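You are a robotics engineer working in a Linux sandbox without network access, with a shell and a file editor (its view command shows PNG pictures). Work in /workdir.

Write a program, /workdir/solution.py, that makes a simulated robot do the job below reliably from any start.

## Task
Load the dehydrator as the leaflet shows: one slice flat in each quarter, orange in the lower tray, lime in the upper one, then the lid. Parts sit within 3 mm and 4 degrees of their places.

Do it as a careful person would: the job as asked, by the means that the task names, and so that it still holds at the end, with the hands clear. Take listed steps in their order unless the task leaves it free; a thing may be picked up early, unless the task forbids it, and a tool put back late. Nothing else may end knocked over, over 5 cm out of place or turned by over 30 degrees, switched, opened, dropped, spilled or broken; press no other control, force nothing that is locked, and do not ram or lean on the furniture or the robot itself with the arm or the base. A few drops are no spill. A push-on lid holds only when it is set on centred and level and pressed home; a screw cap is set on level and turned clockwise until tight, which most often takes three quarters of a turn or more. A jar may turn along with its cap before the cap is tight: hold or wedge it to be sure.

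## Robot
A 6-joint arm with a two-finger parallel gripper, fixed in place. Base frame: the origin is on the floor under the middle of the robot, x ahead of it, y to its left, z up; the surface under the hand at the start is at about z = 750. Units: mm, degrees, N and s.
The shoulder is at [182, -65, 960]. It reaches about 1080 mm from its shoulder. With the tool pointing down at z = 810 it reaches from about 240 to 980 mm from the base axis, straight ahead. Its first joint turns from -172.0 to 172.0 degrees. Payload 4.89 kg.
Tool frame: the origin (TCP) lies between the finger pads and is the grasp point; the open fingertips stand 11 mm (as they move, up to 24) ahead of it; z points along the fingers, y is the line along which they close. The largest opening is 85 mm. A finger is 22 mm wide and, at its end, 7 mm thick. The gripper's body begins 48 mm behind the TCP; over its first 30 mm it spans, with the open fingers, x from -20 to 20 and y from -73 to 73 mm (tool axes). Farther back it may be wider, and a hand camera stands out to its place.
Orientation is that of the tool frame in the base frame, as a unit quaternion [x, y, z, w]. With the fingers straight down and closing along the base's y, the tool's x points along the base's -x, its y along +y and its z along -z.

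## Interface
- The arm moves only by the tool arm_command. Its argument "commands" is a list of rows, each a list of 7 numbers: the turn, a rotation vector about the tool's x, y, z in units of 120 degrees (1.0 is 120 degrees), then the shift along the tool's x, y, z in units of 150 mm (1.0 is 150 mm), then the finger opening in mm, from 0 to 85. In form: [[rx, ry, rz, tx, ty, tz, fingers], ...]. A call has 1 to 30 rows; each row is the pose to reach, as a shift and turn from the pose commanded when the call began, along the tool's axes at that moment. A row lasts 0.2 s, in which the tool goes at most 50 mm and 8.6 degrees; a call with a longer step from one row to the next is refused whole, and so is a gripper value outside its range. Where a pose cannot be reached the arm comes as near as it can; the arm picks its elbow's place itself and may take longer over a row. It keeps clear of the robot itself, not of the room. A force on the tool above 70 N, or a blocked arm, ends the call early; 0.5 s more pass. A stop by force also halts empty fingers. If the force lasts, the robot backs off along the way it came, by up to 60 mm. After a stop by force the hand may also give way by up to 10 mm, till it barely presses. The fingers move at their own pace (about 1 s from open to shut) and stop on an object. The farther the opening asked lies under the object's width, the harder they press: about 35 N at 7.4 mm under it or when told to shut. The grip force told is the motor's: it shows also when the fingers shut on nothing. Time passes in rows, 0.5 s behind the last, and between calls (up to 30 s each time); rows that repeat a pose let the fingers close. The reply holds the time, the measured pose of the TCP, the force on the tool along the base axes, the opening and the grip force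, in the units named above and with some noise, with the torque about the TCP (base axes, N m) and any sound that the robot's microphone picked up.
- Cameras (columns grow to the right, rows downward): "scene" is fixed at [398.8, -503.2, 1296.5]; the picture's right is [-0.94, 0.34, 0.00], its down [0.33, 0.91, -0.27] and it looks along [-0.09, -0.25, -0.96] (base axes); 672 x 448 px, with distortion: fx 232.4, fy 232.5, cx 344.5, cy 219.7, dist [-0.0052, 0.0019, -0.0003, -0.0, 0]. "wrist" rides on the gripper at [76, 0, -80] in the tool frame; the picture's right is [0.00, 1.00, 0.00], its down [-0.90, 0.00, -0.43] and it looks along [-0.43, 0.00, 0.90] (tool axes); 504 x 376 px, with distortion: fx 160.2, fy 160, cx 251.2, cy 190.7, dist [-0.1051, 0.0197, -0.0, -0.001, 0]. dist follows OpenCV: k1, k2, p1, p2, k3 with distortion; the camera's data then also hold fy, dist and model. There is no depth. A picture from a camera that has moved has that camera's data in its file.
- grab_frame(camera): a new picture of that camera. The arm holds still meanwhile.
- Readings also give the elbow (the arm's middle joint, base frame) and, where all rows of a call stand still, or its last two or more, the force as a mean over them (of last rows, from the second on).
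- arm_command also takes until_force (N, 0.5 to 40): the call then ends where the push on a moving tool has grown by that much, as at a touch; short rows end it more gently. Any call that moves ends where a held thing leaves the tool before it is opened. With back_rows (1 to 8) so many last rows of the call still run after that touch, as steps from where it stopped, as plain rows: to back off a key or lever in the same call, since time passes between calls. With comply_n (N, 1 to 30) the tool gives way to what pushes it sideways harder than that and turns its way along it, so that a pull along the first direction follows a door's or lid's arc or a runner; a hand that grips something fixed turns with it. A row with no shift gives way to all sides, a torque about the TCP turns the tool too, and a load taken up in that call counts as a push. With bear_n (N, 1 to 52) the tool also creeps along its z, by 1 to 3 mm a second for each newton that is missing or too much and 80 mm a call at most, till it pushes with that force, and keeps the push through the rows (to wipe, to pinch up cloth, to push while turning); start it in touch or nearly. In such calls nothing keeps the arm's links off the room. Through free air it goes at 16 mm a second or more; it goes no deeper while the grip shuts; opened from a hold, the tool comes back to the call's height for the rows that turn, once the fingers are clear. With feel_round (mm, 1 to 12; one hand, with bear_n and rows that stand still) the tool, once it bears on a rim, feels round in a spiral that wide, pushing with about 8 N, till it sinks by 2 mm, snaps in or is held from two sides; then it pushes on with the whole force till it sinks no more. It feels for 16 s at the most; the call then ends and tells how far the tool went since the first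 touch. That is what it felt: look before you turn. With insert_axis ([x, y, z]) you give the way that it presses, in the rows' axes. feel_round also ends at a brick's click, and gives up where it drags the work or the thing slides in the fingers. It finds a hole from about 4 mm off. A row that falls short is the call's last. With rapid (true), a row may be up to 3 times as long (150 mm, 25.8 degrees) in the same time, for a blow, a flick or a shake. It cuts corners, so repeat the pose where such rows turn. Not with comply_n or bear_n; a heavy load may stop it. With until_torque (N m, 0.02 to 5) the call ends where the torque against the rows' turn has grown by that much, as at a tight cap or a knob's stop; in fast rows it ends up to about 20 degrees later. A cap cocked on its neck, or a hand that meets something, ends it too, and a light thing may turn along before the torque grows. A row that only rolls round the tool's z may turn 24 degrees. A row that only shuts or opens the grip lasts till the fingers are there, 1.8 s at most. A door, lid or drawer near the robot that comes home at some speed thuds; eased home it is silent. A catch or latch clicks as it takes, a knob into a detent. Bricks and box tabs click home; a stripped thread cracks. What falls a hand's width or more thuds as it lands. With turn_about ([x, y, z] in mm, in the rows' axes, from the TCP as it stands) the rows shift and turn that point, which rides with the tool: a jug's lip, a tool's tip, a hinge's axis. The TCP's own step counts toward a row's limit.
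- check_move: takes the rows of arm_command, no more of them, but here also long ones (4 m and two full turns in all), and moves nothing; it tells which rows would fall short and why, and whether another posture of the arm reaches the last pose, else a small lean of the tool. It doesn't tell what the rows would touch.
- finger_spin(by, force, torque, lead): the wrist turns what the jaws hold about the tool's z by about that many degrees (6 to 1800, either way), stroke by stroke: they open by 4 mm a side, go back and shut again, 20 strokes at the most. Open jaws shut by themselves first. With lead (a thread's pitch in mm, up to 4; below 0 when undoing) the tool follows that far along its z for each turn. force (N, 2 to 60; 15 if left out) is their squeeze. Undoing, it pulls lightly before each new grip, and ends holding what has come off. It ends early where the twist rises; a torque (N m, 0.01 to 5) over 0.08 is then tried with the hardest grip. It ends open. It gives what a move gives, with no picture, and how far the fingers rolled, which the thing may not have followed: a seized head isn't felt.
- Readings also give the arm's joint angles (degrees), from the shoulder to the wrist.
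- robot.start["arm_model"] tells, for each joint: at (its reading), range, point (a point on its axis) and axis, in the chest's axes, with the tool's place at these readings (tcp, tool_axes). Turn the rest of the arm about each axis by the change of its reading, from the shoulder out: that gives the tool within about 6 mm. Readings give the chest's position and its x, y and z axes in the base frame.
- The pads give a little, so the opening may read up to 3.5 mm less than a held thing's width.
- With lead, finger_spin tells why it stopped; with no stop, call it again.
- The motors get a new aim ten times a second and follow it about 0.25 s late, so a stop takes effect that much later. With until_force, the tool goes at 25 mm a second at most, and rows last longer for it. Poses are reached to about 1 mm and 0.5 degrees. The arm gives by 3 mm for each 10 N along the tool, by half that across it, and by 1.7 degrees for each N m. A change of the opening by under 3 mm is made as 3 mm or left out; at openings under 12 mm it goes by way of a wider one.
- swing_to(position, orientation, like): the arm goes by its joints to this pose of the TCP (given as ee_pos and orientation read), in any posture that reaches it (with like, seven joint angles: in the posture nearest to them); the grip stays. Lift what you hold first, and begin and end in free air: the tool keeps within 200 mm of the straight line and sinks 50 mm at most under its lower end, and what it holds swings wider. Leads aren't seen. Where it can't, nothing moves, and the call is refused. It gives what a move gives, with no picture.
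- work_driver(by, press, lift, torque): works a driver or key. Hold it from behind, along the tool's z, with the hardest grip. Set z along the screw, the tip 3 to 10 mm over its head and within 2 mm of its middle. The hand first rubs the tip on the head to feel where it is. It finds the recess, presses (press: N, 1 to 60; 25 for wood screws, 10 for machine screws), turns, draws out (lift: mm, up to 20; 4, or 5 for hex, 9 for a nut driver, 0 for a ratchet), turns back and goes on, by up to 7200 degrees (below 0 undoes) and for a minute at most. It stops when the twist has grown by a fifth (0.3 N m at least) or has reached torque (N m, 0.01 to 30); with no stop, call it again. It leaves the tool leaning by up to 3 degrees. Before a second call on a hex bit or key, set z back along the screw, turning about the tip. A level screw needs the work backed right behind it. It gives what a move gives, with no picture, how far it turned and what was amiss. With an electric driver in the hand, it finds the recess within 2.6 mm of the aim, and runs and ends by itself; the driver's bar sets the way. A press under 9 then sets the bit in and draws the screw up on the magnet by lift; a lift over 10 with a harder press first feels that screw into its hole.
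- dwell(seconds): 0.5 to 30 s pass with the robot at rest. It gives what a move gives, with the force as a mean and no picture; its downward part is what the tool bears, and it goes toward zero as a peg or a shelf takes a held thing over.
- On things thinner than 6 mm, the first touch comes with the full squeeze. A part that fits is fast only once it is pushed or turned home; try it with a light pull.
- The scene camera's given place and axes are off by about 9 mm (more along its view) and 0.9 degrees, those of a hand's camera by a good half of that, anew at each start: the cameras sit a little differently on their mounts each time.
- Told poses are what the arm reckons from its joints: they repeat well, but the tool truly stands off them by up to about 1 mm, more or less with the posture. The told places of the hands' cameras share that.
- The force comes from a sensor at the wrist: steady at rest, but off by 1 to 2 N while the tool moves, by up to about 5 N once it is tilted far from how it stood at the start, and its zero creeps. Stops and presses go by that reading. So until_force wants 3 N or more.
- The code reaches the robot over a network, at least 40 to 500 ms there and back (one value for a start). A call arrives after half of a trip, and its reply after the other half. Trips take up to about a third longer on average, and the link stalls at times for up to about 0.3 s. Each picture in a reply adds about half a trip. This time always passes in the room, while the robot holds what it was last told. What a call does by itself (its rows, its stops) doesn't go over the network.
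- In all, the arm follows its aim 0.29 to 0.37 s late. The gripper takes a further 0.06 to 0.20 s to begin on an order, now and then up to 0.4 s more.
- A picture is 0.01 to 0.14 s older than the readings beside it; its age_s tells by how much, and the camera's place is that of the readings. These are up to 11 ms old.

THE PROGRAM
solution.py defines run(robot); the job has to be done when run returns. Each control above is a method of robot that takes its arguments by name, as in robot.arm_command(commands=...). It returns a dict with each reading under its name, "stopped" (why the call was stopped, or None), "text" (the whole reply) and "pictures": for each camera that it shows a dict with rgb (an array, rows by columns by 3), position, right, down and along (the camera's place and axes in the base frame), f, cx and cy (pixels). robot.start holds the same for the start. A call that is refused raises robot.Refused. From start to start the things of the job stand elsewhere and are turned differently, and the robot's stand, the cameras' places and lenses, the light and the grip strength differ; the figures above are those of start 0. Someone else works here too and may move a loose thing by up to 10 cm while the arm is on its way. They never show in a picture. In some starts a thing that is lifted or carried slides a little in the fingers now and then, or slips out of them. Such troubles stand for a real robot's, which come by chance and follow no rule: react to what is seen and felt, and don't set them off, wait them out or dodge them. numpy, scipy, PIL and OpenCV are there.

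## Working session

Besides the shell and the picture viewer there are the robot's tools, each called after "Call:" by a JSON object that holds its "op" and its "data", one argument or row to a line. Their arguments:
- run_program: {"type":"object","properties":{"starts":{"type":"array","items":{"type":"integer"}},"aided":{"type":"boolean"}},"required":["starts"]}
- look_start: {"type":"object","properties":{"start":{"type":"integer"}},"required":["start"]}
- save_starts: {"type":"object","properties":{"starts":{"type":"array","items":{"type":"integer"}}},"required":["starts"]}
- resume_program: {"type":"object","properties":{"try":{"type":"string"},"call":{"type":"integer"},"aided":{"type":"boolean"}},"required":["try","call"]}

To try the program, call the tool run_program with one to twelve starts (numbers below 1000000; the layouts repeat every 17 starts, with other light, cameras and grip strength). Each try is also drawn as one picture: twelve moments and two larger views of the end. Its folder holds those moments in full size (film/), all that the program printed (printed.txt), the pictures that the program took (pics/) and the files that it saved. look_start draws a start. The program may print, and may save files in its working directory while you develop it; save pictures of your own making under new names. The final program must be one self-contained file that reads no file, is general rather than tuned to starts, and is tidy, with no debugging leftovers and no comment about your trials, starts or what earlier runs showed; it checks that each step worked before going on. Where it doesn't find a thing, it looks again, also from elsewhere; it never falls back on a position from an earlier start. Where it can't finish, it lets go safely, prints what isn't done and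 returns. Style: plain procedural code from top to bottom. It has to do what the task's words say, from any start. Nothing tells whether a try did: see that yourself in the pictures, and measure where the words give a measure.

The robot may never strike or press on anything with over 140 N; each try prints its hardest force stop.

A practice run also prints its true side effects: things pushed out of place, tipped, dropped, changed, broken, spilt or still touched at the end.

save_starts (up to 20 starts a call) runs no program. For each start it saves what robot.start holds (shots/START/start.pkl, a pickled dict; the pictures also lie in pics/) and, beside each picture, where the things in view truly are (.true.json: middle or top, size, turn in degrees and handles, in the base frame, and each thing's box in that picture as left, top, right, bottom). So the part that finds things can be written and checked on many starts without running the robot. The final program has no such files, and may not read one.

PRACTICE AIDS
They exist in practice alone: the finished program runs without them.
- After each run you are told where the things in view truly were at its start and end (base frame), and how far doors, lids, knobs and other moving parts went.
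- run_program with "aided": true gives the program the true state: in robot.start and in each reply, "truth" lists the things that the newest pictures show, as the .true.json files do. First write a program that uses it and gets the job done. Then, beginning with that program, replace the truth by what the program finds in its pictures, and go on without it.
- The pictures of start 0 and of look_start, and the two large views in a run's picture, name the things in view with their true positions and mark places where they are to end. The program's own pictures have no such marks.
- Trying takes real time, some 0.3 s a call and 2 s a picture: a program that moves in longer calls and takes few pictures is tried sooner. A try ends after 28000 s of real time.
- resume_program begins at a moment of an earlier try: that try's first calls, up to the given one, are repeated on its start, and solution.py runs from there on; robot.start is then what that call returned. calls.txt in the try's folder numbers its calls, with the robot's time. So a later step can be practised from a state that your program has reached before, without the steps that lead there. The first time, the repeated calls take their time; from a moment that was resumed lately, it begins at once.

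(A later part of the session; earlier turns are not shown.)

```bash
            fits.append(found[0])
    if len(fits) < 4:
        raise Trouble("the base was not seen from all sides")

    probe = next((H for H in (level(*base.pose[:2, 3], 0) @ pointing_down(heading - 100, lean)
                              for lean in (0, 10, 20)) if reachable(job, raised(H, safe_height(job) + 24))), None)
    if probe is None:
        raise Trouble("the base is out of reach")
    job.opening = 0.0
    travel(job, raised(probe, safe_height(job) + 24))
    set_fingers(job, 0)
    touched = move(job, raised(job.hand, -55), 2.5, feel=4)
    table = apply(job.hand, [[x, 0, finger_reach(0)] for x in (-11, 11)])[:, 2].min() - BASE_FLOOR
    view = look_down(job, top_of(base), 190)
    found = spot(view, "base", base.pose, 30, base.pose[2, 3] + np.array([-5, 0, 5]), 1, rise=10, tilt=2)
    if not touched or not found:
        raise Trouble("the base's floor was not felt")
    fits.append(found[0])

    marks = [thing.marks[0] for thing in fits]
    frames = [level(*base.pose[:2, 3], table, yaw_of(base.pose) + quarter_turns(base.pose, thing.pose))
              for thing in fits]

    def errors(x):
        mount = pose(x[:3], x[3:6])
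        return np.concatenate([misfit(m, pose((x[6], x[7], 0)) @ frame @ level(0, 0, 0, x[8]), 0, m.view.told @ mount)
                               for m, frame in zip(marks, frames)])

    slack = [10, 10, 10, 1, 1, 1, 30, 30, 5]
    x = solve(errors, slack, solve(errors, slack, np.zeros(9)))
    if max(np.median(abs(part)) for part in np.split(errors(x), np.cumsum([len(m.points) for m in marks])[:-1])) > 0.5:
        raise Trouble("the views of the base do not agree")
    job.mount, job.table, job.calibrated = pose(x[:3], x[3:6]), table, True
    base.pose = level(*base.pose[:2, 3] + x[6:8], table, yaw_of(base.pose) + x[8])
    job.stack, job.loose = [base], []
    job.middle = base.pose


def quarter_turns(A, B):
    """The multiple of 90 degrees that best turns A into B."""
    return 90 * np.round((yaw_of(B) - yaw_of(A)) / 90)


# ---------------------------------------------------------------- the stack

def seat(job):
    """Where the next tray or the lid belongs: on the top part, and as near the base's axis as that allows."""
    base, top = job.stack[0].pose, job.stack[-1]
    x, y = (base[:2, 3] + top.pose[:2, 3]) / 2
    yaw = (yaw_of(base) + yaw_of(top.pose) - quarter_turns(base, top.pose)) / 2
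    return level(x, y, top.pose[2, 3] + HEIGHT[top.kind] - NESTING, yaw)


def quarters(job):
    """The places of the slices in the top tray."""
    floor = raised(seat(job), TRAY_FLOOR + NESTING - HEIGHT["tray"])
    return [floor @ level(x, y, 0) for x in (-QUARTER, QUARTER) for y in (-QUARTER, QUARTER)]


def is_placed(job, thing):
    return len(job.stack) > 1 and any(apart(thing.pose, T) < 1.8 for T in quarters(job))


def check_stack(job, attempt=0):
    """Look at the top of the stack, and follow it if it has been moved. Gives the view."""
    top = job.stack[-1]
    where = top.pose
    for turn, distance in ((0, 185), (0, 185), (40, 300), (0, 185), (-40, 330), (0, 185)):
        view = look_down(job, top_of(SimpleNamespace(kind=top.kind, pose=where)), distance,
                         heading=yaw_of(job.hand) + turn + 35 * attempt)
        found = [thing for thing in [fit([view], top.kind, where)] if thing.quality > 0.7]
        found = found or spot(view, top.kind, where, distance * 0.7, [top.pose[2, 3]])
        if not found:
            continue
        centred = apart(found[0].pose, where) < 30 and distance < 200
        where = found[0].pose @ level(0, 0, 0, quarter_turns(found[0].pose, top.pose))
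        if centred:
            motion = where @ np.linalg.inv(top.pose)
            if apart(where, top.pose) > 2.5 or abs(yaw_of(motion)) > 2:
                for thing in job.stack + job.placed:
                    thing.pose = motion @ thing.pose
            top.pose = where
            return view
    raise Trouble("the dehydrator was not found again")


def check_slices(job, kind, attempt=0):
    """Look into the top tray. Gives the quarters that still lack a slice, and the slices that lie wrong."""
    view = check_stack(job, attempt)
    places = quarters(job)
    centre = level(*job.stack[-1].pose[:2, 3], places[0][2, 3])
    found = spot(view, kind, centre, 70, [centre[2, 3]], 6, rise=0.5, tilt=0.5)
    job.placed = [thing for thing in found if is_placed(job, thing)]
    job.loose = [thing for thing in job.loose if apart(thing.pose, centre) > 85]
    strays = [thing for thing in found if not is_placed(job, thing)]
    for thing in strays:
        remember(job, thing)
    return [T for T in places if all(apart(T, thing.pose) > 5 for thing in job.placed)], strays


# ---------------------------------------------------------------- taking and setting down

def pick(job, thing, grip):
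    kind = thing.kind
    job.opening = grip.opening
    travel(job, grip.pick)
    if abs(job.width - grip.opening) > 1.5:
        set_fingers(job, grip.opening)
    move(job, raised(grip.pick, 28))
    again = fit([take_view(job)], kind, thing.pose, rise=0.3, tilt=0.5)
    if not is_there(again) or apart(again.pose, thing.pose) > 2:
        raise Trouble(f"the {kind} is no longer where it was")

    # The fingertips advance as they close, so feel first whether there is room for that.
    advance = finger_reach(GRIP_WIDTH[kind]) - finger_reach(job.width) + 0.4
    move(job, raised(grip.pick, -advance), 4.0, feel=4)
    if job.hand[2, 3] + advance - grip.pick[2, 3] > 4.5:
        raise Trouble(f"the fingers met something on their way to the {kind}")
    move(job, raised(grip.pick, max(0.0, job.hand[2, 3] + advance - grip.pick[2, 3])))
    set_fingers(job, GRIP_WIDTH[kind] - 3 if kind in SLICES else 0)
    job.held = SimpleNamespace(kind=kind, pose=np.linalg.inv(job.hand) @ thing.pose)
    if not holds(job):
        raise Trouble(f"the fingers missed the {kind}")
    forget(job, thing)
    move(job, raised(job.hand, 12), 4.0)


def see_in_hand(job):
    """Measure how the held thing sits in the fingers."""
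    held, view = job.held, take_view(job)
    guess = job.hand @ held.pose
    freedom = dict(rise=0.5, tilt=6) if held.kind in SLICES else dict(rise=5, tilt=5)
    thing = fit([view], held.kind, guess, **freedom)
    if thing.quality < 0.7:
        guesses = [T for dz in (0, -4) for _, T in scan(view, held.kind, raised(guess, dz), 15, 1.0, 1)]
        fits = [fit([view], held.kind, T @ level(0, 0, 0, quarter_turns(T, guess)), **freedom) for T in guesses]
        thing = max(fits + [thing], key=lambda other: other.quality)
    if thing.quality < 0.5:
        raise Trouble(f"the {held.kind} is not seen in the fingers")
    held.pose = np.linalg.inv(job.hand) @ thing.pose
    return view


def hand_for(job, target, planned):
    """The tool pose that puts the held thing on its target."""
    if job.held.kind in SLICES:
        middle = (planned @ job.held.pose @ level(0, 0, 3))[:3, 3]
        return pose(target[:3, 3] + [0, 0, 3] - middle) @ planned
    turn = quarter_turns(target, planned @ job.held.pose)
    return target @ level(0, 0, 0, turn) @ np.linalg.inv(job.held.pose)


def put(job, target, planned):
    kind = job.held.kind
    travel(job, hand_for(job, target, planned))
    see_in_hand(job)
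    H = hand_for(job, target, planned)
    move(job, raised(H, 30 if kind in SLICES else 12), 10.0)
    touched = move(job, raised(H, -4), 3.0 if kind in SLICES else 1.5, feel=4)
    gap = job.hand[2, 3] - H[2, 3]
    if not touched or gap > (5 if kind in SLICES else 3):
        raise Trouble(f"the {kind} did not come to rest at its place")
    release(job)


def release(job):
    kind, job.held = job.held.kind, None
    set_fingers(job, release_opening(kind))
    move(job, raised(job.hand, 28), 7.0)


def let_go(job):
    """After trouble: set down what is still held, and bring the open hand up."""
    held = job.held
    if held and holds(job):
        try:
            travel(job, job.origin)
            move(job, raised(job.origin, -10), 4.0, feel=4)
            remember(job, SimpleNamespace(kind=held.kind, pose=job.hand @ held.pose, quality=1.0))
            release(job)
        except Trouble as trouble:
            print(f"While setting it back, {trouble}.")
    if job.held:
        where = (job.hand @ held.pose)[:2, 3]
        job.loose.append(SimpleNamespace(kind=held.kind, pose=level(*where, job.table), quality=1.0))
        job.held = None
        set_fingers(job, release_opening(held.kind))
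    move(job, lifted(job, job.hand), 15.0)


def transfer(job, thing, target):
    grip = plan(job, thing, target)
    job.origin = grip.pick
    pick(job, thing, grip)
    put(job, target, grip.place)


# ---------------------------------------------------------------- the job

def add_part(job, kind):
    """Put a tray or the lid on the stack, and see that it sits in the rim below."""
    oranges = [thing.pose for thing in job.loose if thing.kind == "orange"] or [job.middle]
    check_stack(job)
    thing = find(job, kind, lambda other: min(apart(other.pose, T) for T in oranges))
    target = seat(job)
    transfer(job, thing, target)
    thing = examine(job, SimpleNamespace(kind=kind, pose=target))
    if not thing:
        raise Trouble(f"the {kind} is not on the dehydrator")
    turn = yaw_of(thing.pose) - yaw_of(target) - quarter_turns(target, thing.pose)
    if apart(thing.pose, target) > 2 or abs(turn) > 2 or tilt_of(thing.pose) > 1 or thing.pose[2, 3] > target[2, 3] + 2.5:
        raise Trouble(f"the {kind} does not sit in the rim")
    forget(job, thing)
    thing.pose = level(*thing.pose[:2, 3], target[2, 3], yaw_of(target) + turn)
    job.stack.append(thing)
    job.placed = []


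def fill_tray(job, kind):
    """Lay slices into the top tray until each quarter is seen to have one at its place."""
    for _ in range(9):
        free, strays = check_slices(job, kind)
        if not free:
            return
        thing = find(job, kind, lambda other: (all(other is not stray for stray in strays),
                                               -apart(other.pose, job.stack[0].pose)))
        if apart(thing.pose, job.stack[0].pose) < 85:
            target = min(free, key=lambda T: apart(T, thing.pose))
        else:
            target = max(free, key=lambda T: np.hypot(*T[:2, 3]))
        transfer(job, thing, target)
    raise Trouble(f"the {kind} slices do not all lie at their places")


def run(robot):
    job = SimpleNamespace(robot=robot, arm=arm_sizes(robot.start), opening=85.0, held=None, origin=None,
                          mount=np.eye(4), calibrated=False, table=TABLE_GUESS,
                          loose=[], stack=[], placed=[], rows={})
    note(job, robot.start)
    first_glance(job)
    steps = [("finding the base", calibrate, ()),
             ("finding the parts", survey, (0,)),
             ("the lower tray", add_part, ("tray",)),
             ("the orange slices", fill_tray, ("orange",)),
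             ("the upper tray", add_part, ("tray",)),
             ("the lime slices", fill_tray, ("lime",)),
             ("the lid", add_part, ("lid",))]
    for number, (name, step, arguments) in enumerate(steps):
        for _ in range(8):
            try:
                step(job, *arguments)
                break
            except (Trouble, robot.Refused) as trouble:
                print(f"At {name}: {trouble}.")
                try:
                    let_go(job)
                except (Trouble, robot.Refused) as trouble:
                    print(f"While drawing back: {trouble}.")
        else:
            print("Not done:", ", ".join(name for name, _, _ in steps[number:]))
            return
    print("The dehydrator is loaded.")
EOF
cat > tail_dev.py <<'EOF'


# ======== dev logging (not part of the final program)
import pickle as _pk, time as _time, traceback as _tb
_LOG = open('log.txt', 'w'); _VIEWS = []; _TRUTH = {}; _N = [0, 0.0]
def _f(T): return f"({T[0,3]:.1f},{T[1,3]:.1f},{T[2,3]:.1f} y{yaw_of(T):.1f} t{tilt_of(T):.1f})"
def _s(a):
    if isinstance(a, np.ndarray) and a.shape == (4, 4): return _f(a)
    if isinstance(a, SimpleNamespace):
        if hasattr(a, 'kind'): return f"{a.kind}{_f(a.pose)}q{getattr(a,'quality',0):.2f}"
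        if hasattr(a, 'pick'): return f"cost {a.cost:.1f} pick {_f(a.pick)} place {_f(a.place)} open {a.opening}"
        if hasattr(a, 'picture'): return f"view{getattr(a,'n','')}"
        return ''
    if isinstance(a, (list, tuple)): return '[' + ' '.join(_s(x) for x in a) + ']'
    if isinstance(a, float): return f'{a:.1f}'
    return '' if callable(a) else str(a)
def _log(*a): print(f'[{_N[0]} {_N[1]:.0f}s]', *a, file=_LOG, flush=True)
def _wrap(name):
    f = globals()[name]
    def g(*a, **k):
        try: r = f(*a, **k)
        except Trouble as e:
            _log(name, _s(a[1:]), 'TROUBLE', e); raise
        extra = ''
        if name == 'move': extra = f'at {_f(a[0].hand)} w{a[0].width} F{a[0].squeeze}' + (' feel' if k.get('feel') else '')
        if name == 'calibrate': extra = f'mount {np.round(a[0].mount[:3,3],1)} {np.round(turn_between(np.eye(4), a[0].mount),2)} table {a[0].table:.1f} {_s(a[0].stack)}'
        if name == 'see_in_hand': extra = _f(a[0].hand @ a[0].held.pose) + ' in hand ' + str(np.round(a[0].held.pose[:3, 3], 1))
        if name in ('check_stack', 'check_slices'): extra = _s(a[0].stack) + _s(a[0].placed)
        if name == 'take_view':
            r.n = len(_VIEWS); job = a[0]
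            _VIEWS.append(dict(picture=r.picture, mount=job.mount, hand=job.hand, width=job.width, truth=_TRUTH.get('last'), call=_N[0], held=job.held and (job.held.kind, job.held.pose)))
        _log(name, _s(a[1:]), '->', _s(r), extra); return r
    globals()[name] = g
for _n in 'move take_view survey examine find calibrate check_stack check_slices plan see_in_hand spot add_part fill_tray let_go set_fingers'.split(): _wrap(_n)
_run = run
class _Proxy:
    def __init__(s, r): s.r = r; s.start = r.start; s.Refused = r.Refused
    def __getattr__(s, n):
        def g(**k):
            r = getattr(s.r, n)(**k); _N[0] += 1; _N[1] = r.get('clock', _N[1])
            if r.get('stopped') and 'changed by as much' not in r['stopped']: _log('STOPPED', r['stopped'])
            snd = [l for l in r['text'].split('\n') if 'sound' in l.lower() or 'heard' in l.lower()]
            if snd: _log('SOUND', snd)
            if n == 'grab_frame' and 'truth' in r:
                _TRUTH['last'] = r['truth']
                now = [(t['name'].replace('dehydrator ', '').replace('drying ', '').replace(' slice', '').replace('draining ', ''), *[int(v) for v in t['centre']], int(t.get('yaw', 0)), t.get('tilt')) for t in r['truth'] if 'yaw' in t]
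                new = [t for t in now if t not in _TRUTH.setdefault('seen', set())]
                _TRUTH['seen'] |= set(now)
                if new: _log('TRUTH', new)
            return r
        return g
def run(robot):
    t0 = _time.process_time()
    try: _run(_Proxy(robot))
    except Exception: _log(_tb.format_exc()); raise
    finally:
        _pk.dump(_VIEWS, open('views.pkl', 'wb')); _log('cpu', _time.process_time() - t0); _LOG.close()
EOF
cat > build.sh <<'EOF'
#!/bin/bash
cd /workdir/dev
cat p1_see.py p2_fit.py p3_arm.py p4_job.py > core.py
if [ "$1" = final ]; then cp core.py ../solution.py; else cat core.py tail_dev.py > ../solution.py; fi
python3 -m py_compile ../solution.py && wc -l core.py
EOF
chmod +x build.sh; ./build.sh
cat > t_fit.py <<'EOF'
import pickle,time,sys
sys.path.insert(0,'/workdir/dev')
from core import *
from geo import load
x=np.load('/workdir/dev/cal1.npy'); M=pose(x[:3],x[3:6])
sh={n:(p,r) for n,p,r in pickle.load(open('/workdir/runs/006_start1/shots.pkl','rb'))}
def f(t): return f"{t.kind} {np.round(t.pose[:3,3],1)} y{yaw_of(t.pose):.1f} t{tilt_of(t.pose):.1f} q{t.quality:.2f}"
from PIL import Image
ims=[]
for n,w,kind,g,hs in [('t1_pre',48,'tray',level(640,-700,750),[750]),('t2_over',30,'tray',level(414,-720,844),[844]),('o0_pre',62,'orange',level(680,-535,764),[764]),('o3_done',55,'orange',level(414,-720,814),[814]),('stack',49,'lime',level(414,-720,839),[839]),('lid_over',32,'lid',level(414,-720,866),[866]),('stack',49,'tray',level(414,-720,839),[832]),('stack',49,'orange',level(414,-720,839),[814])]:
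    p=sh[n][0]; v=make_view(p,M)
    A=np.array([[0,1,0],[-.9028,0,-.4302],[-.4302,0,.9028]]).T; C=np.eye(4); C[:3,:3]=A; C[:3,3]=[76,0,-80]
    H=v.told@np.linalg.inv(C)
    for half,o in hand_pieces(w): hide(v,apply(H,prism(half,o)))
    t0=time.time(); print(n,[f(t) for t in spot(v,kind,g,100,hs,5,rise=3,tilt=3)],round(time.time()-t0,2))
    u,vv=np.meshgrid(np.arange(504),np.arange(376)); K=np.array([[p['f'],0,p['cx']],[0,p['fy'],p['cy']],[0,0,1]])
    q=cv2.undistortPointsIter(np.stack([u,vv],-1).reshape(-1,1,2).astype(float),K,np.array(p['dist']),None,None,(3,50,1e-6)).reshape(376,504,2)
    c=(q*100+300).astype(int).clip(0,599); im=p['rgb'].copy(); im[v.hidden[c[...,1],c[...,0]]>0,0]=160; ims.append(im)
Image.fromarray(np.hstack(ims[1:4])).save('/tmp/a.png')
EOF
python3 t_fit.py
```

```text
1011 core.py
t1_pre ['tray [ 640.  -702.8  750.8] y9.1 t0.4 q0.90'] 0.31
t2_over ['tray [ 413.9 -718.3  844.3] y84.2 t0.1 q0.76'] 0.35
o0_pre ['orange [ 621.7 -529.9  765.4] y-0.0 t1.7 q1.00', 'orange [ 685.9 -533.6  763.7] y-0.0 t1.5 q0.94'] 0.06
o3_done ['orange [ 450.3 -762.9  816.1] y-0.0 t1.0 q1.00', 'orange [ 459.  -682.5  816.4] y-0.0 t0.5 q0.92', 'orange [ 378.2 -672.4  813.7] y-0.0 t1.0 q0.79'] 0.1
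stack ['lime [ 451.3 -764.7  840. ] y0.0 t2.2 q0.83'] 0.14
lid_over ['lid [ 414.7 -718.8  866. ] y84.1 t0.3 q1.00'] 0.27
stack ['tray [ 414.  -718.9  832.6] y84.0 t0.0 q0.95'] 0.34
stack [] 0.07
```

View /tmp/a.png

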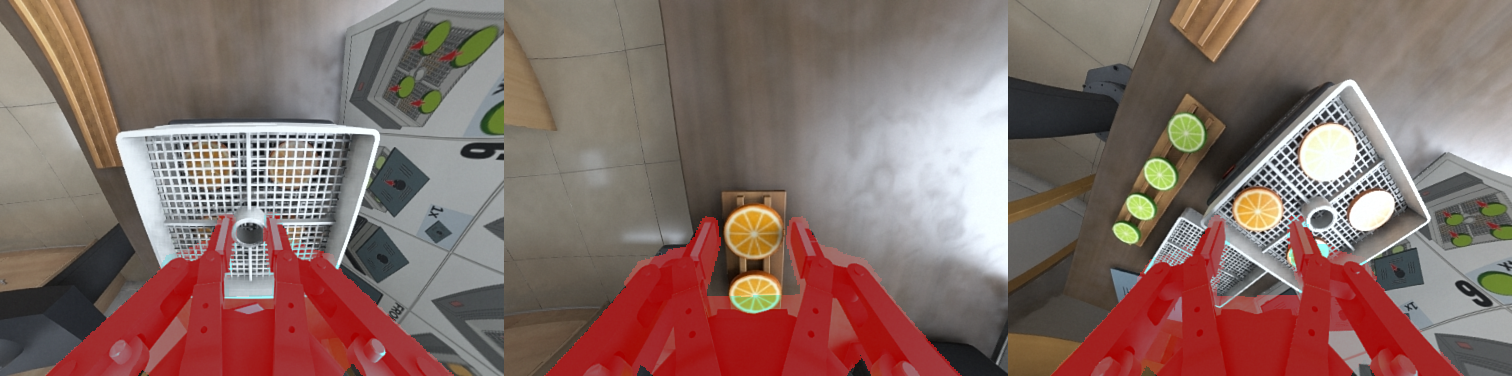

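```bash
cd /workdir/dev && cat build.sh && cat p1_see.py
```

```text
#!/bin/bash
cd /workdir/dev
cat p1_see.py p2_fit.py p3_arm.py p4_job.py > core.py
if [ "$1" = final ]; then cp core.py ../solution.py; else cat core.py tail_dev.py > ../solution.py; fi
python3 -m py_compile ../solution.py && wc -l core.py
"""Load the dehydrator: tray, four orange slices, tray, four lime slices, lid.

Poses are 4x4 matrices in the base frame (mm). A thing is a dict with its kind and
the pose of the middle of its underside. Things are found by matching models of
their edges to the pictures, and every step is looked at before the next begins.
"""
from types import SimpleNamespace

import cv2
import numpy as np
from scipy.ndimage import gaussian_filter1d
from scipy.spatial.transform import Rotation

# The parts, with heights above each one's underside.
HEIGHT = {"base": 62.0, "tray": 30.0, "lid": 30.0, "orange": 6.0, "lime": 6.0}
GRIP_WIDTH = {"tray": 30.0, "lid": 32.0, "orange": 50.0, "lime": 44.0}  # hub, knob, slices
SLICES = ("orange", "lime")
BASE_FLOOR = 55.0
TRAY_FLOOR = 7.0
RACK_HEIGHT = 14.0
NESTING = 5.0  # a tray's or the lid's foot sinks this far into the rim below
QUARTER = 41.0  # the leaflet has each slice this far from both ribs
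TABLE_GUESS = 750.0
CAMERA_IN_TOOL = np.array([76.0, 0.0, -80.0])


class Trouble(Exception):
    """A step did not work."""


# ---------------------------------------------------------------- geometry

def pose(position=(0, 0, 0), turn=(0, 0, 0)):
    """The pose with this position and rotation vector (degrees)."""
    T = np.eye(4)
    T[:3, :3] = Rotation.from_rotvec(turn, degrees=True).as_matrix()
    T[:3, 3] = position
    return T


def level(x, y, z, yaw=0.0):
    return pose((x, y, z), (0, 0, yaw))


def raised(T, height):
    return pose((0, 0, height)) @ T


def apply(T, points):
    return np.asarray(points) @ T[:3, :3].T + T[:3, 3]


def yaw_of(T):
    return np.degrees(np.arctan2(T[1, 0], T[0, 0]))


def tilt_of(T):
    return np.degrees(np.arccos(min(1.0, abs(T[2, 2]))))


def apart(A, B):
    """Horizontal distance between two poses."""
    return np.linalg.norm(A[:2, 3] - B[:2, 3])


def turn_between(A, B):
    """Rotation vector (degrees, in A's axes) that turns A into B."""
    return Rotation.from_matrix(A[:3, :3].T @ B[:3, :3]).as_rotvec(degrees=True)


# ---------------------------------------------------------------- edge models

def circles(radii, z, count):
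    """Points and outward normals on concentric circles."""
    angles = np.linspace(0, 2 * np.pi, count, endpoint=False)
    normals = np.tile(np.c_[np.cos(angles), np.sin(angles), np.zeros(count)], (len(radii), 1))
    return normals * np.repeat(radii, count)[:, None] + [0, 0, z], normals


def squares(distances, z, spread):
    """Points and outward normals on lines that repeat every quarter turn."""
    points = np.array([[d, s, z] for d in distances for s in spread], float)
    turns = [level(0, 0, 0, yaw) for yaw in (0, 90, 180, 270)]
    return (np.vstack([apply(T, points) for T in turns]),
            np.repeat([T[:3, 0] for T in turns], len(points), axis=0))


def edges(shape, look, channel="light", coarse=True, fine=True):
    """Edges that look like a bright or dark line, like stripes, or like a step that is bright or dark inside."""
    return SimpleNamespace(points=shape[0], normals=shape[1], channel=channel, coarse=coarse, fine=fine,
                           order=1 if look.endswith("inside") else 2,
                           sign={"bright": -1, "dark": 1, "stripes": 0}[look.split()[0]])


SIDE = np.linspace(-70, 70, 21)
MODELS = {
    "base": [edges(circles(10.8 + 6.76 * np.arange(2, 9), BASE_FLOOR, 25), "dark line", coarse=False),
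             edges(circles([20, 33, 46, 59], BASE_FLOOR, 23), "stripes", fine=False),
             edges(squares([77], 58.5, SIDE), "dark line"),
             edges(squares([76], 57, SIDE), "bright inside", fine=False)],
    "tray": [edges(squares([78.4], 30, SIDE), "bright line"),
             edges(circles([13.2], 24.5, 20), "bright line"),
             edges(squares([0], 12, np.linspace(24, 66, 7)), "bright line"),
             edges(squares([14, 63], 6.5, np.arange(-59.5, 60, 14)), "bright line", coarse=False)],
    "lid": [edges(squares([42, 50, 58], 9, np.linspace(-21, 21, 9)), "dark line"),
            edges(squares([79.5], 9, SIDE), "bright inside", "blue", fine=False),
            edges(circles([16], 30, 20), "dark inside", fine=False)],
    "orange": [edges(circles([23.6], 6, 48), "bright inside")],
    "lime": [edges(circles([20.6], 6, 48), "bright inside")],
}


def finger_reach(opening):
    """How far the fingertips stand ahead of the TCP."""
    return np.sqrt(57.5 ** 2 - (opening / 2 - 5.5) ** 2) - 33.15


def hand_pieces(opening):
    """The gripper as convex pieces: half their width along x, and their outline in (y, z)."""
    y, z = opening / 2, finger_reach(opening)
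    finger = [(11, [(y, z), (y + 7, z), (y + 7, z - 38), (y, z - 38)]),
              (8, [(y + 7, z - 6), (y + 14, z - 38), (y + 7, z - 38)]),
              (14, [(y + 2, z - 38), (y + 14, z - 38), (y + 31, z - 46), (y + 31, z - 57), (y + 2, z - 50)]),
              (20, [(y + 3, z - 39), (y + 14, z - 42), (24, -72), (10, -72)]),
              (10, [(y + 31, z - 48), (68, -72), (52, -72), (y + 18, z - 52)])]
    mirrored = [(half, [(-a, b) for a, b in outline]) for half, outline in finger]
    return finger + mirrored + [(20, [(-20, -48), (20, -48), (20, -72), (-20, -72)]),
                                (36, [(-25, -62), (25, -62), (25, -72), (-25, -72)])]


def prism(half, outline, steps=1):
    """Points along the edges of a piece of the gripper."""
    corners = np.array(outline, float)
    ring = np.vstack([corners + (np.roll(corners, -1, 0) - corners) * i / steps for i in range(steps)])
    return np.vstack([np.c_[np.full(len(ring), x), ring] for x in (-half, 0, half)])


# ---------------------------------------------------------------- pictures

def make_view(picture, mount=np.eye(4)):
    """A picture with its camera's pose, corrected by mount, and the channels to search in."""
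    told = np.eye(4)
    told[:3] = np.array([picture[key] for key in ("right", "down", "along", "position")]).T
    rgb = picture["rgb"].astype(np.float32)
    return SimpleNamespace(picture=picture, told=told, camera=told @ mount, rgb=rgb,
                           light=rgb.mean(2), blue=(rgb[..., 2] - rgb[..., 0]) / (rgb.mean(2) + 30),
                           hidden=np.zeros((600, 600), np.uint8))


def pinhole(camera, points):
    """Undistorted picture coordinates of points, and their depth."""
    local = (points - camera[:3, 3]) @ camera[:3, :3]
    return np.clip(local[..., :2] / np.maximum(local[..., 2:], 1.0), -2.9, 2.9), local[..., 2]


def pixels(view, points, camera=None):
    picture = view.picture
    flat, _ = pinhole(view.camera if camera is None else camera, points)
    x, y = flat[..., 0], flat[..., 1]
    k1, k2, p1, p2, k3 = picture.get("dist", np.zeros(5))
    r2 = x * x + y * y
    scale = 1 + r2 * (k1 + r2 * (k2 + r2 * k3))
    u = x * scale + 2 * p1 * x * y + p2 * (r2 + 2 * x * x)
    v = y * scale + 2 * p2 * x * y + p1 * (r2 + 2 * y * y)
    return np.stack([picture["cx"] + picture["f"] * u, picture["cy"] + picture.get("fy", picture["f"]) * v], -1)


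def hide(view, points):
    """Leave out of all matching what lies behind the convex hull of these points."""
    hull = cv2.convexHull((pinhole(view.camera, points)[0] * 100 + 300).astype(np.int32))
    cv2.fillConvexPoly(view.hidden, hull, 1)
    cv2.polylines(view.hidden, [hull], True, 1, 4)


def in_sight(view, points):
    flat, depth = pinhole(view.camera, points)
    cell = (flat * 100 + 300).astype(int)
    uv = pixels(view, points)
    inside = (uv > 2).all(-1) & (uv < np.array(view.light.shape[::-1]) - 3).all(-1)
    return inside & (depth > 20) & (abs(flat) < 2.8).all(-1) & (view.hidden[cell[..., 1], cell[..., 0]] == 0)


def sample(view, channel, points):
    """A channel's values at a two-dimensional array of points."""
    uv = np.clip(pixels(view, points), -9, 9999).astype(np.float32)
    return cv2.remap(getattr(view, channel), uv[..., 0], uv[..., 1], cv2.INTER_CUBIC,
                     borderMode=cv2.BORDER_REPLICATE)


def grain(view, T):
    """Millimetres to a pixel at this place."""
    return np.linalg.norm(T[:3, 3] - view.camera[:3, 3]) / view.picture["f"]


# ---------------------------------------------------------------- finding things

def edge_maps(view, group, points):
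    """How well each point of a plane shows the group's kind of edge, for 24 directions of its normal."""
    image = sample(view, group.channel, points)
    image = np.log(np.maximum(image, 0) + 15) if group.channel == "light" else image * 2
    image = cv2.GaussianBlur(image, (0, 0), 0.8)
    seen = cv2.erode(in_sight(view, points).astype(np.float32), np.ones((3, 3)))
    normals = [(float(np.cos(angle)), float(np.sin(angle))) for angle in np.radians(15 * np.arange(24))]
    if group.order == 1:
        dy, dx = np.gradient(image)
        scale = group.sign * seen / (np.hypot(dx, dy) + 0.03)
        maps = [(c * dx + s * dy) * scale for c, s in normals]
        return [m * m * m for m in maps]
    xx, yy, xy = (cv2.Sobel(image, cv2.CV_32F, *axes) / 4 for axes in ((2, 0), (0, 2), (1, 1)))
    scale = seen / (np.sqrt(xx * xx + yy * yy + 2 * xy * xy) + 0.012)
    maps = [(c * c * xx + 2 * c * s * xy + s * s * yy) * scale for c, s in normals[:12]]
    if group.sign == 0:
        return [1.5 * cv2.blur(abs(maps[i]) - abs(maps[i - 6]), (3, 3)) for i in range(12)] * 2
    return [group.sign * m for m in maps] * 2


def scan(view, kind, around, radius, step, count=3):
    """The best matches (score, pose) of a kind in the plane of the pose around, within radius of it."""
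    span, rim = int(radius / step), int((30 if kind in SLICES else 112) / step)
    line = np.arange(-span - rim, span + rim + 1) * step
    plane = np.stack([*np.meshgrid(line, line), np.zeros((len(line), len(line)))], -1)
    yaws = [0] if kind in SLICES else np.linspace(0, 90, int(55 / step), endpoint=False)
    scores = np.zeros((len(yaws), 2 * span + 1, 2 * span + 1), np.float32)
    groups = [group for group in MODELS[kind] if group.coarse]
    for group in groups:
        maps = edge_maps(view, group, apply(around, plane + [0, 0, group.points[0, 2]]))
        skip = 1 + len(group.points) // 50
        for score, yaw in zip(scores, yaws):
            turn = level(0, 0, 0, yaw)
            cells = np.rint(apply(turn, group.points[::skip]) / step).astype(int) + rim
            normals = apply(turn, group.normals[::skip])
            bins = np.rint(np.degrees(np.arctan2(normals[:, 1], normals[:, 0])) / 15).astype(int) % 24
            total = np.zeros_like(score)
            for (x, y, _), direction in zip(cells, bins):
                total += maps[direction][y:y + 2 * span + 1, x:x + 2 * span + 1]
            score += total / (len(cells) * len(groups))
    best, found = scores.max(0), []
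    for _ in range(count):
        y, x = np.unravel_index(best.argmax(), best.shape)
        found.append((best[y, x], around @ level((x - span) * step, (y - span) * step, 0,
                                                 yaws[scores[:, y, x].argmax()])))
        cv2.circle(best, (int(x), int(y)), int(rim * 0.8), -1.0, -1)
    return found
```

```bash
cd /workdir/dev && cat p2_fit.py
```

```text
def measure(view, kind, T, window):
    """Search across each edge of the model, window mm to either side, for the picture's edge."""
    size = grain(view, T)
    step = size / 4
    points, normals, places, across, looked_at = [], [], [], [], 0
    for group in (group for group in MODELS[kind] if group.fine):
        visible = in_sight(view, apply(T, group.points))
        if not visible.any():
            continue
        looked_at += visible.sum()
        P, N = group.points[visible], group.normals[visible]
        tangent = np.cross(N, [0, 0, 1])
        sigma = max(0.85 * size, 0.55 * group.order) / step
        inner, margin = int(max(window, size) / step) + 1, int(3 * sigma)
        offsets = np.arange(-inner - margin, inner + margin + 1) * step
        lines = P[:, None] + offsets[:, None] * N[:, None]
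        values = np.mean([sample(view, group.channel, apply(T, lines + side * tangent[:, None]))
                          for side in (-1.2, 0, 1.2)], 0)
        mean = values.mean(1, keepdims=True)
        response = gaussian_filter1d((values - mean) / (mean + 15), sigma, order=group.order)
        response = group.sign * sigma ** group.order * response[:, margin:-margin]
        peak = response.argmax(1)
        good = (peak > 0) & (peak < 2 * inner) & (response.max(1) > 0.012)
        before, at, after = (response[good, peak[good] + i] for i in (-1, 0, 1))
        shift = (peak[good] - inner + 0.5 * (before - after) / (before - 2 * at + after - 1e-9)) * step
        edge = P[good] + shift[:, None] * N[good]
        place = pixels(view, apply(T, edge))
        along = pixels(view, apply(T, edge + tangent[good])) - place
        points.append(P[good])
        normals.append(N[good])
        places.append(place)
        across.append(along[:, ::-1] * [1, -1] / (np.linalg.norm(along, axis=1, keepdims=True) + 1e-9))
    return SimpleNamespace(view=view, looked_at=looked_at,
                           points=np.vstack(points + [np.zeros((0, 3))]),
                           normals=np.vstack(normals + [np.zeros((0, 3))]),
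                           places=np.vstack(places + [np.zeros((0, 2))]),
                           across=np.vstack(across + [np.zeros((0, 2))]))


def misfit(marks, T, growth=0.0, camera=None):
    """Pixels between the measured edges and the model at T."""
    model = pixels(marks.view, apply(T, marks.points + growth * marks.normals), camera)
    return ((model - marks.places) * marks.across).sum(1)


def solve(errors, slack, x):
    """Robust least squares from x on; slack tells how far each unknown may be expected to leave zero."""
    prior = 0.25 / np.square(slack)
    for scale in (4, 2, 1, 0.6, 0.4, 0.4, 0.4):
        e = errors(x)
        J = np.stack([(errors(x + nudge) - e) * 1e3 for nudge in np.eye(len(x)) * 1e-3], 1)
        weighted = J.T / (1 + (e / scale) ** 2)
        x = x - np.linalg.solve(weighted @ J + np.diag(prior), weighted @ e + prior * x)
    return x


def fit(views, kind, guess, rise=0.05, tilt=0.02, windows=(3.0, 2.0, 2.0)):
    """Refine a thing's pose. It may rise (mm) and tilt (degrees) about this much from the guess."""
    round_one = kind in SLICES
    slack = [20, 20, rise, tilt, tilt, 0.01 if round_one else 10, 0.5 if round_one else 0.01]
    x = np.zeros(7)

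    def errors(x):
        return np.concatenate([misfit(m, guess @ pose(x[:3], x[3:6]), x[6]) for m in marks])

    for window in windows:
        marks = [measure(view, kind, guess @ pose(x[:3], x[3:6]), window) for view in views]
        x = solve(errors, slack, x)
    everything = len(views) * sum(len(group.points) for group in MODELS[kind] if group.fine)
    looked_at = max(sum(m.looked_at for m in marks), 0.35 * everything)
    quality = (abs(errors(x)) < 0.6).sum() / looked_at if abs(x[6]) < 1.3 else 0.0
    return SimpleNamespace(kind=kind, pose=guess @ pose(x[:3], x[3:6]), quality=quality, marks=marks)


def fruit(view, T, kind):
    """Whether the colour at this pose is that of this kind of slice; in glare the rind still shows it."""
    points = apply(T, circles(GRIP_WIDTH[kind] / 2 - np.array([0, 0.7, 1.4, 6, 9, 12]), 6, 24)[0])
    points = points[in_sight(view, points)]
    if len(points) < 40:
        return False
    rgb = sample(view, "rgb", points[None])[0].clip(0, 255)
    red, green, blue = rgb.T
    yellow = (np.maximum(red, green) - blue) / (rgb.max(1) + 20)
    strongest = yellow >= np.quantile(yellow, 0.8)
    redness = np.mean((red - green)[strongest] / (rgb.max(1)[strongest] + 20))
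    return yellow[strongest].mean() > 0.15 and (redness > 0) == (kind == "orange")


def is_there(thing):
    if thing.quality < 0.55:
        return False
    return thing.kind not in SLICES or any(fruit(m.view, thing.pose, thing.kind) for m in thing.marks)


def spot(view, kind, around, radius, heights, count=2, **freedom):
    """The things of a kind that a close view shows near a place, at these heights, best first."""
    step = float(np.clip(grain(view, around), 1.25, 2.0))
    matches = [match for z in heights
               for match in scan(view, kind, level(*around[:2, 3], z), radius, step, count)]
    fits = [fit([view], kind, T, **freedom) for score, T in matches if score > 0.2]
    found = []
    for thing in sorted(filter(is_there, fits), key=lambda thing: -thing.quality):
        if all(apart(thing.pose, other.pose) > 20 for other in found):
            found.append(thing)
    return found


def glimpse(view, kinds, around, radius, table):
    """Rough poses of the loose things that a far view shows, best first."""
    least = {"base": 0.38, "tray": 0.46, "lid": 0.29, "orange": 0.38, "lime": 0.38}
    found = []
    for kind in kinds:
        z = table + (RACK_HEIGHT if kind in SLICES else 0)
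        for score, T in scan(view, kind, level(*around[:2, 3], z), radius, 2.0, 10 if kind in SLICES else 3):
            room = 30 if kind in SLICES else 110
            taken = any(apart(T, other.pose) < room for other in found)
            if score > least[kind] and not taken and (kind not in SLICES or fruit(view, T, kind)):
                found.append(SimpleNamespace(kind=kind, pose=T, quality=score))
    return found
```

```bash
cd /workdir/dev && cat p3_arm.py
```

```text
# ---------------------------------------------------------------- the arm

def note(job, reply):
    """Take over the readings of a reply."""
    job.hand = np.eye(4)
    job.hand[:3, :3] = Rotation.from_quat(reply["orientation"]).as_matrix()
    job.hand[:3, 3] = reply["ee_pos"]
    job.width, job.squeeze = reply["gripper_width"], reply["grip_force"]


def arm_sizes(start):
    """The lengths that decide what the arm reaches, from its model."""
    model = start["arm_model"]
    points, axes = np.array(model["point"]), np.array(model["axis"])
    links = [np.linalg.norm(np.cross(points[j] - points[i], axes[1])) for i, j in ((1, 3), (3, 4))]
    return SimpleNamespace(shoulder=points[0] + start["chest position"], length=sum(links),
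                           sideways=(points[6] - points[0]) @ axes[1],
                           wrist=(points[5] - points[6]) @ axes[5],
                           tool=(model["tcp"] - points[5]) @ axes[6])


def posture(job, T):
    """For a tool pose: the arm's spare reach (mm), and the angles of its first and last joints."""
    arm = job.arm
    centre = T[:3, 3] - arm.tool * T[:3, 2] - arm.shoulder
    swing = np.arctan2(centre[1], centre[0]) - np.arcsin(min(1.0, arm.sideways / np.hypot(*centre[:2])))
    hinge = np.cross([-np.sin(swing), np.cos(swing), 0], T[:3, 2])
    hinge /= np.linalg.norm(hinge) + 1e-9
    wrist = centre + arm.wrist * hinge
    spare = arm.length - np.hypot(wrist @ [np.cos(swing), np.sin(swing), 0], wrist[2])
    return spare, np.degrees(swing), np.degrees(np.arctan2(-hinge @ T[:3, 1], hinge @ T[:3, 0]))


def reachable(job, T):
    spare, _, roll = posture(job, T)
    return spare > 9 and -120 < roll < 168


def twist(job, A, B):
    """The turn about the vertical from tool pose A to B that keeps the last joint in its range."""
    (_, swing_a, roll_a), (_, swing_b, roll_b) = posture(job, A), posture(job, B)
    return (swing_b - swing_a + 180) % 360 - 180 - (roll_b - roll_a)


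def pointing_down(yaw, lean=0.0):
    """The tool with its camera towards yaw, and its fingers leaning that way by lean."""
    return level(0, 0, 0, yaw) @ pose(turn=(180, 0, 0)) @ pose(turn=(0, lean, 0))


def holds(job):
    return job.squeeze > 1.2 and abs(job.width - GRIP_WIDTH[job.held.kind]) < 5


def move(job, goal, step=45.0, feel=None):
    """Move the tool straight to a pose. With feel (N) it stops at a touch, and tells whether it did."""
    for _ in range(4):
        shift = (goal[:3, 3] - job.hand[:3, 3]) @ job.hand[:3, :3]
        turn = turn_between(job.hand, goal)
        count = int(max(np.linalg.norm(shift) / step, np.linalg.norm(turn) / 8)) + 1
        whole = np.r_[turn / 120, shift / 150]
        rows = [(whole * i / count).tolist() + [job.opening] for i in range(1, min(count, 30) + 1)]
        reply = job.robot.arm_command(commands=rows, **({"until_force": feel} if feel else {}))
        note(job, reply)
        if job.held and not holds(job):
            raise Trouble(f"the {job.held.kind} slipped out of the fingers")
        if reply["stopped"] and feel:
            return True
        if reply["stopped"]:
            raise Trouble(f"the arm was stopped: {reply['stopped']}")
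        if np.linalg.norm(goal[:3, 3] - job.hand[:3, 3]) < 4:
            return False
    raise Trouble("the arm did not reach its aim")


def set_fingers(job, opening):
    job.opening = float(opening)
    note(job, job.robot.arm_command(commands=[[0.0] * 6 + [job.opening]] * 2))


def safe_height(job):
    """Everything on the worktop lies well below this."""
    return max([job.table + HEIGHT["base"]]
               + [thing.pose[2, 3] + HEIGHT[thing.kind] + 80 * np.sin(np.radians(tilt_of(thing.pose)))
                  for thing in job.stack + job.loose]) + 18


def lifted(job, T, load=None):
    """The tool pose above T at which the fingertips, and a thing held at load, are at a safe height."""
    lowest = apply(T, [[x, 0, 24] for x in (-11, 11)])[:, 2].min()
    if load:
        half = GRIP_WIDTH[load.kind] / 2 if load.kind in SLICES else 80
        corners = [[x, y, 0] for x in (-half, half) for y in (-half, half)]
        lowest = min(lowest, apply(T @ load.pose, corners)[:, 2].min())
    return raised(T, max(0.0, safe_height(job) - lowest))


def travel(job, goal):
    """Go up, across and to a place above the goal, clear of the things and of the leaflet behind the base."""
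    step = 25.0 if job.held else 45.0
    start, end = lifted(job, job.hand, job.held), lifted(job, goal, job.held)
    if start[2, 3] > job.hand[2, 3] + 5:
        move(job, start, step)
    stops = []
    for T in (start, end):
        behind = (T[:3, 3] - job.stack[0].pose[:3, 3]) @ job.inwards - 45 if job.stack else 0
        if behind > 10 and apart(start, end) > 200:
            stops.append(pose(-behind * job.inwards) @ T)
    turn = twist(job, start, end)
    if abs(turn) > 150:
        half = level(0, 0, 0, turn / 2) @ start
        half[:3, 3] = (start[:3, 3] + end[:3, 3]) / 2
        stops.insert(len(stops) // 2, half)
    for T in stops + [end]:
        move(job, T, step)


def take_view(job):
    """A picture from the hand's camera, without the gripper in it."""
    view = make_view(job.robot.grab_frame(camera="wrist")["pictures"]["wrist"], job.mount)
    for half, outline in hand_pieces(job.width):
        hide(view, apply(job.hand, prism(half, outline)))
    return view


def look_down(job, T, distance, shift=(0, 0, 0), heading=None):
    """Take a picture with the camera this far above T and, as far as reach allows, towards heading."""
    heading = yaw_of(job.hand) if heading is None else heading
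    options = []
    for lean in (0, 8, 16, 24, 32, 40):
        for turn in range(-180, 180, 15):
            H = pointing_down(heading + turn, lean)
            ahead = 0.7 * distance * np.tan(np.radians(6 - lean)) * level(0, 0, 0, heading + turn)[:3, 0]
            H[:3, 3] = T[:3, 3] + [0, 0, distance] + shift + ahead - H[:3, :3] @ CAMERA_IN_TOOL
            H = lifted(job, H, job.held)
            if reachable(job, H):
                options.append((lean + 0.3 * abs(turn), H))
    if not options:
        raise Trouble("a place that has to be looked at is out of reach")
    if not job.held:
        job.opening = 85.0
    travel(job, min(options, key=lambda option: option[0])[1])
    if not job.held and job.width < 83:
        set_fingers(job, 85)
    return take_view(job)


# ---------------------------------------------------------------- choosing a grip

def blocks(thing):
    """A thing as upright blocks: pose, half sizes, corner radius and height."""
    T = thing.pose
    if thing.kind in SLICES:
        return [(T, (0, 0), GRIP_WIDTH[thing.kind] / 2, 6)]
    if thing.kind == "base":
        return [(T, (81, 81), 4, BASE_FLOOR + 2)]
    if thing.kind == "lid":
        return [(T, (80, 80), 0, 9), (T, (0, 0), 16, 30)]
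    walls = [(T @ level(0, 0, 0, yaw) @ level(78.5, 0, 0), (1.5, 80), 0, 30) for yaw in (0, 90, 180, 270)]
    return walls + [(T, (0, 0), 15, 24.5), (T, (77, 1.5), 0, 12), (T, (1.5, 77), 0, 12)]


def hand_points(opening):
    """Points on the hand, and the room that each should be given."""
    camera = [CAMERA_IN_TOOL + [x, y, z] for x in (-22, 0, 22) for y in (-24, 0, 24) for z in (-30, 14)]
    body = [circles([42], z, 16)[0] for z in (-66, -90, -120, -150)]
    pieces = hand_pieces(opening)
    pieces += [(10, [(y, -72), (y, -100)]) for y in (-68, 68)]
    points = np.vstack([prism(half, outline, 4) for half, outline in pieces] + [camera] + body)
    return points, np.clip(0.2 * (finger_reach(opening) - 25 - points[:, 2]), 0, 7)


def clearance(T, hand, obstacles):
    """The least room (mm) that the hand has when it comes down to T."""
    points, margins = apply(T, hand[0]), hand[1]
    least = 50.0
    for B, half, radius, top in obstacles:
        local = (points - B[:3, 3]) @ B[:3, :3]
        outside = abs(local[:, :2]) - half
        beside = np.linalg.norm(outside.clip(0), axis=1) + outside.max(1).clip(max=0) - radius
        least = min(least, np.maximum(beside - margins, 2 * (local[:, 2] - top - margins)).min())
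    return least


def grip_on(kind, yaw, lean):
    """The tool's pose in a thing's frame: on the hub above the ribs, on the knob, or on a slice's rind."""
    G = pointing_down(yaw, lean)
    corner = {"tray": 13.5, "lid": 11.0}.get(kind, -2.0)  # height of the fingertips' lowest corner
    off_centre = np.clip(0.3 * lean, -6, 6)
    tip = corner + (11 - abs(off_centre)) * np.sin(np.radians(abs(lean)))
    G[:3, 3] = [0, 0, tip] - G[:3, :3] @ [-off_centre, 0, finger_reach(GRIP_WIDTH[kind])]
    return G


def grip_options(job, kind, T, lean, opening, obstacles, yaws):
    """(cost, yaw, tool pose) of the grips that reach a thing at T and touch nothing else."""
    hand = hand_points(opening)
    near = [block for block in obstacles if apart(block[0], T) < 270]
    options = []
    for yaw in yaws:
        G = grip_on(kind, yaw, lean)
        H = T @ G
        load = SimpleNamespace(kind=kind, pose=np.linalg.inv(G))
        if reachable(job, H) and reachable(job, lifted(job, H, load)):
            room = clearance(H, hand, near)
            if room > 0.3:
                options.append((12 * max(0.0, 4 - room), yaw, H))
    return options


def obstacles_besides(job, thing):
    return [block for other in job.stack + job.loose if other is not thing for block in blocks(other)]


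def place_for(job, kind, target, yaw, lean, grip, obstacles):
    """(cost, tool pose) of the best way to set a thing, gripped from tool pose grip, down on its target."""
    yaws = np.arange(0, 360, 15) if kind in SLICES else yaw + np.arange(0, 360, 90)
    options = grip_options(job, kind, target, lean, release_opening(kind), obstacles, yaws)
    return min(((cost + 0.05 * abs(twist(job, grip, H)), H) for cost, _, H in options),
               key=lambda option: option[0], default=None)


def release_opening(kind):
    return GRIP_WIDTH[kind] + (4.5 if kind in SLICES else 12)


def plan(job, thing, target):
    """Choose how to grip a thing so that it can be taken from where it is and set down on its target."""
    kind = thing.kind
    obstacles = obstacles_besides(job, thing)
    row = job.rows.get(kind)
    best = None
    for lean in (0, 6, 12, 18, 24, 30, 36, 42, -8, -16, -24, -32):
        for spare in (12, 6) if kind in SLICES else (18,):
            toll = abs(lean) * (1.5 if lean < 0 else 1) + (10 if spare == 6 else 0)
            if (best and best.cost < toll) or (kind in SLICES and abs(lean) > 30):
                continue
            opening = GRIP_WIDTH[kind] + spare
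            picks = []
            for cost, yaw, H in grip_options(job, kind, thing.pose, lean, opening, obstacles, range(0, 360, 5)):
                cost += toll + 0.03 * abs(twist(job, job.hand, H)) + 0.04 * abs(posture(job, H)[2] - 100)
                if row is not None:  # across the rack the fingers pass beside its rails
                    cost += min(8.0, 20 * abs(H[:3, 1] @ row))
                picks.append((cost, yaw, H))
            for cost, yaw, H in sorted(picks, key=lambda option: option[0])[:3 if kind in SLICES else 20]:
                place = place_for(job, kind, target, yaw, lean, H, obstacles)
                if place and (not best or cost + place[0] < best.cost):
                    best = SimpleNamespace(cost=cost + place[0], pick=H, place=place[1], opening=opening)
    if not best:
        raise Trouble(f"the fingers cannot get at the {kind}")
    return best
```

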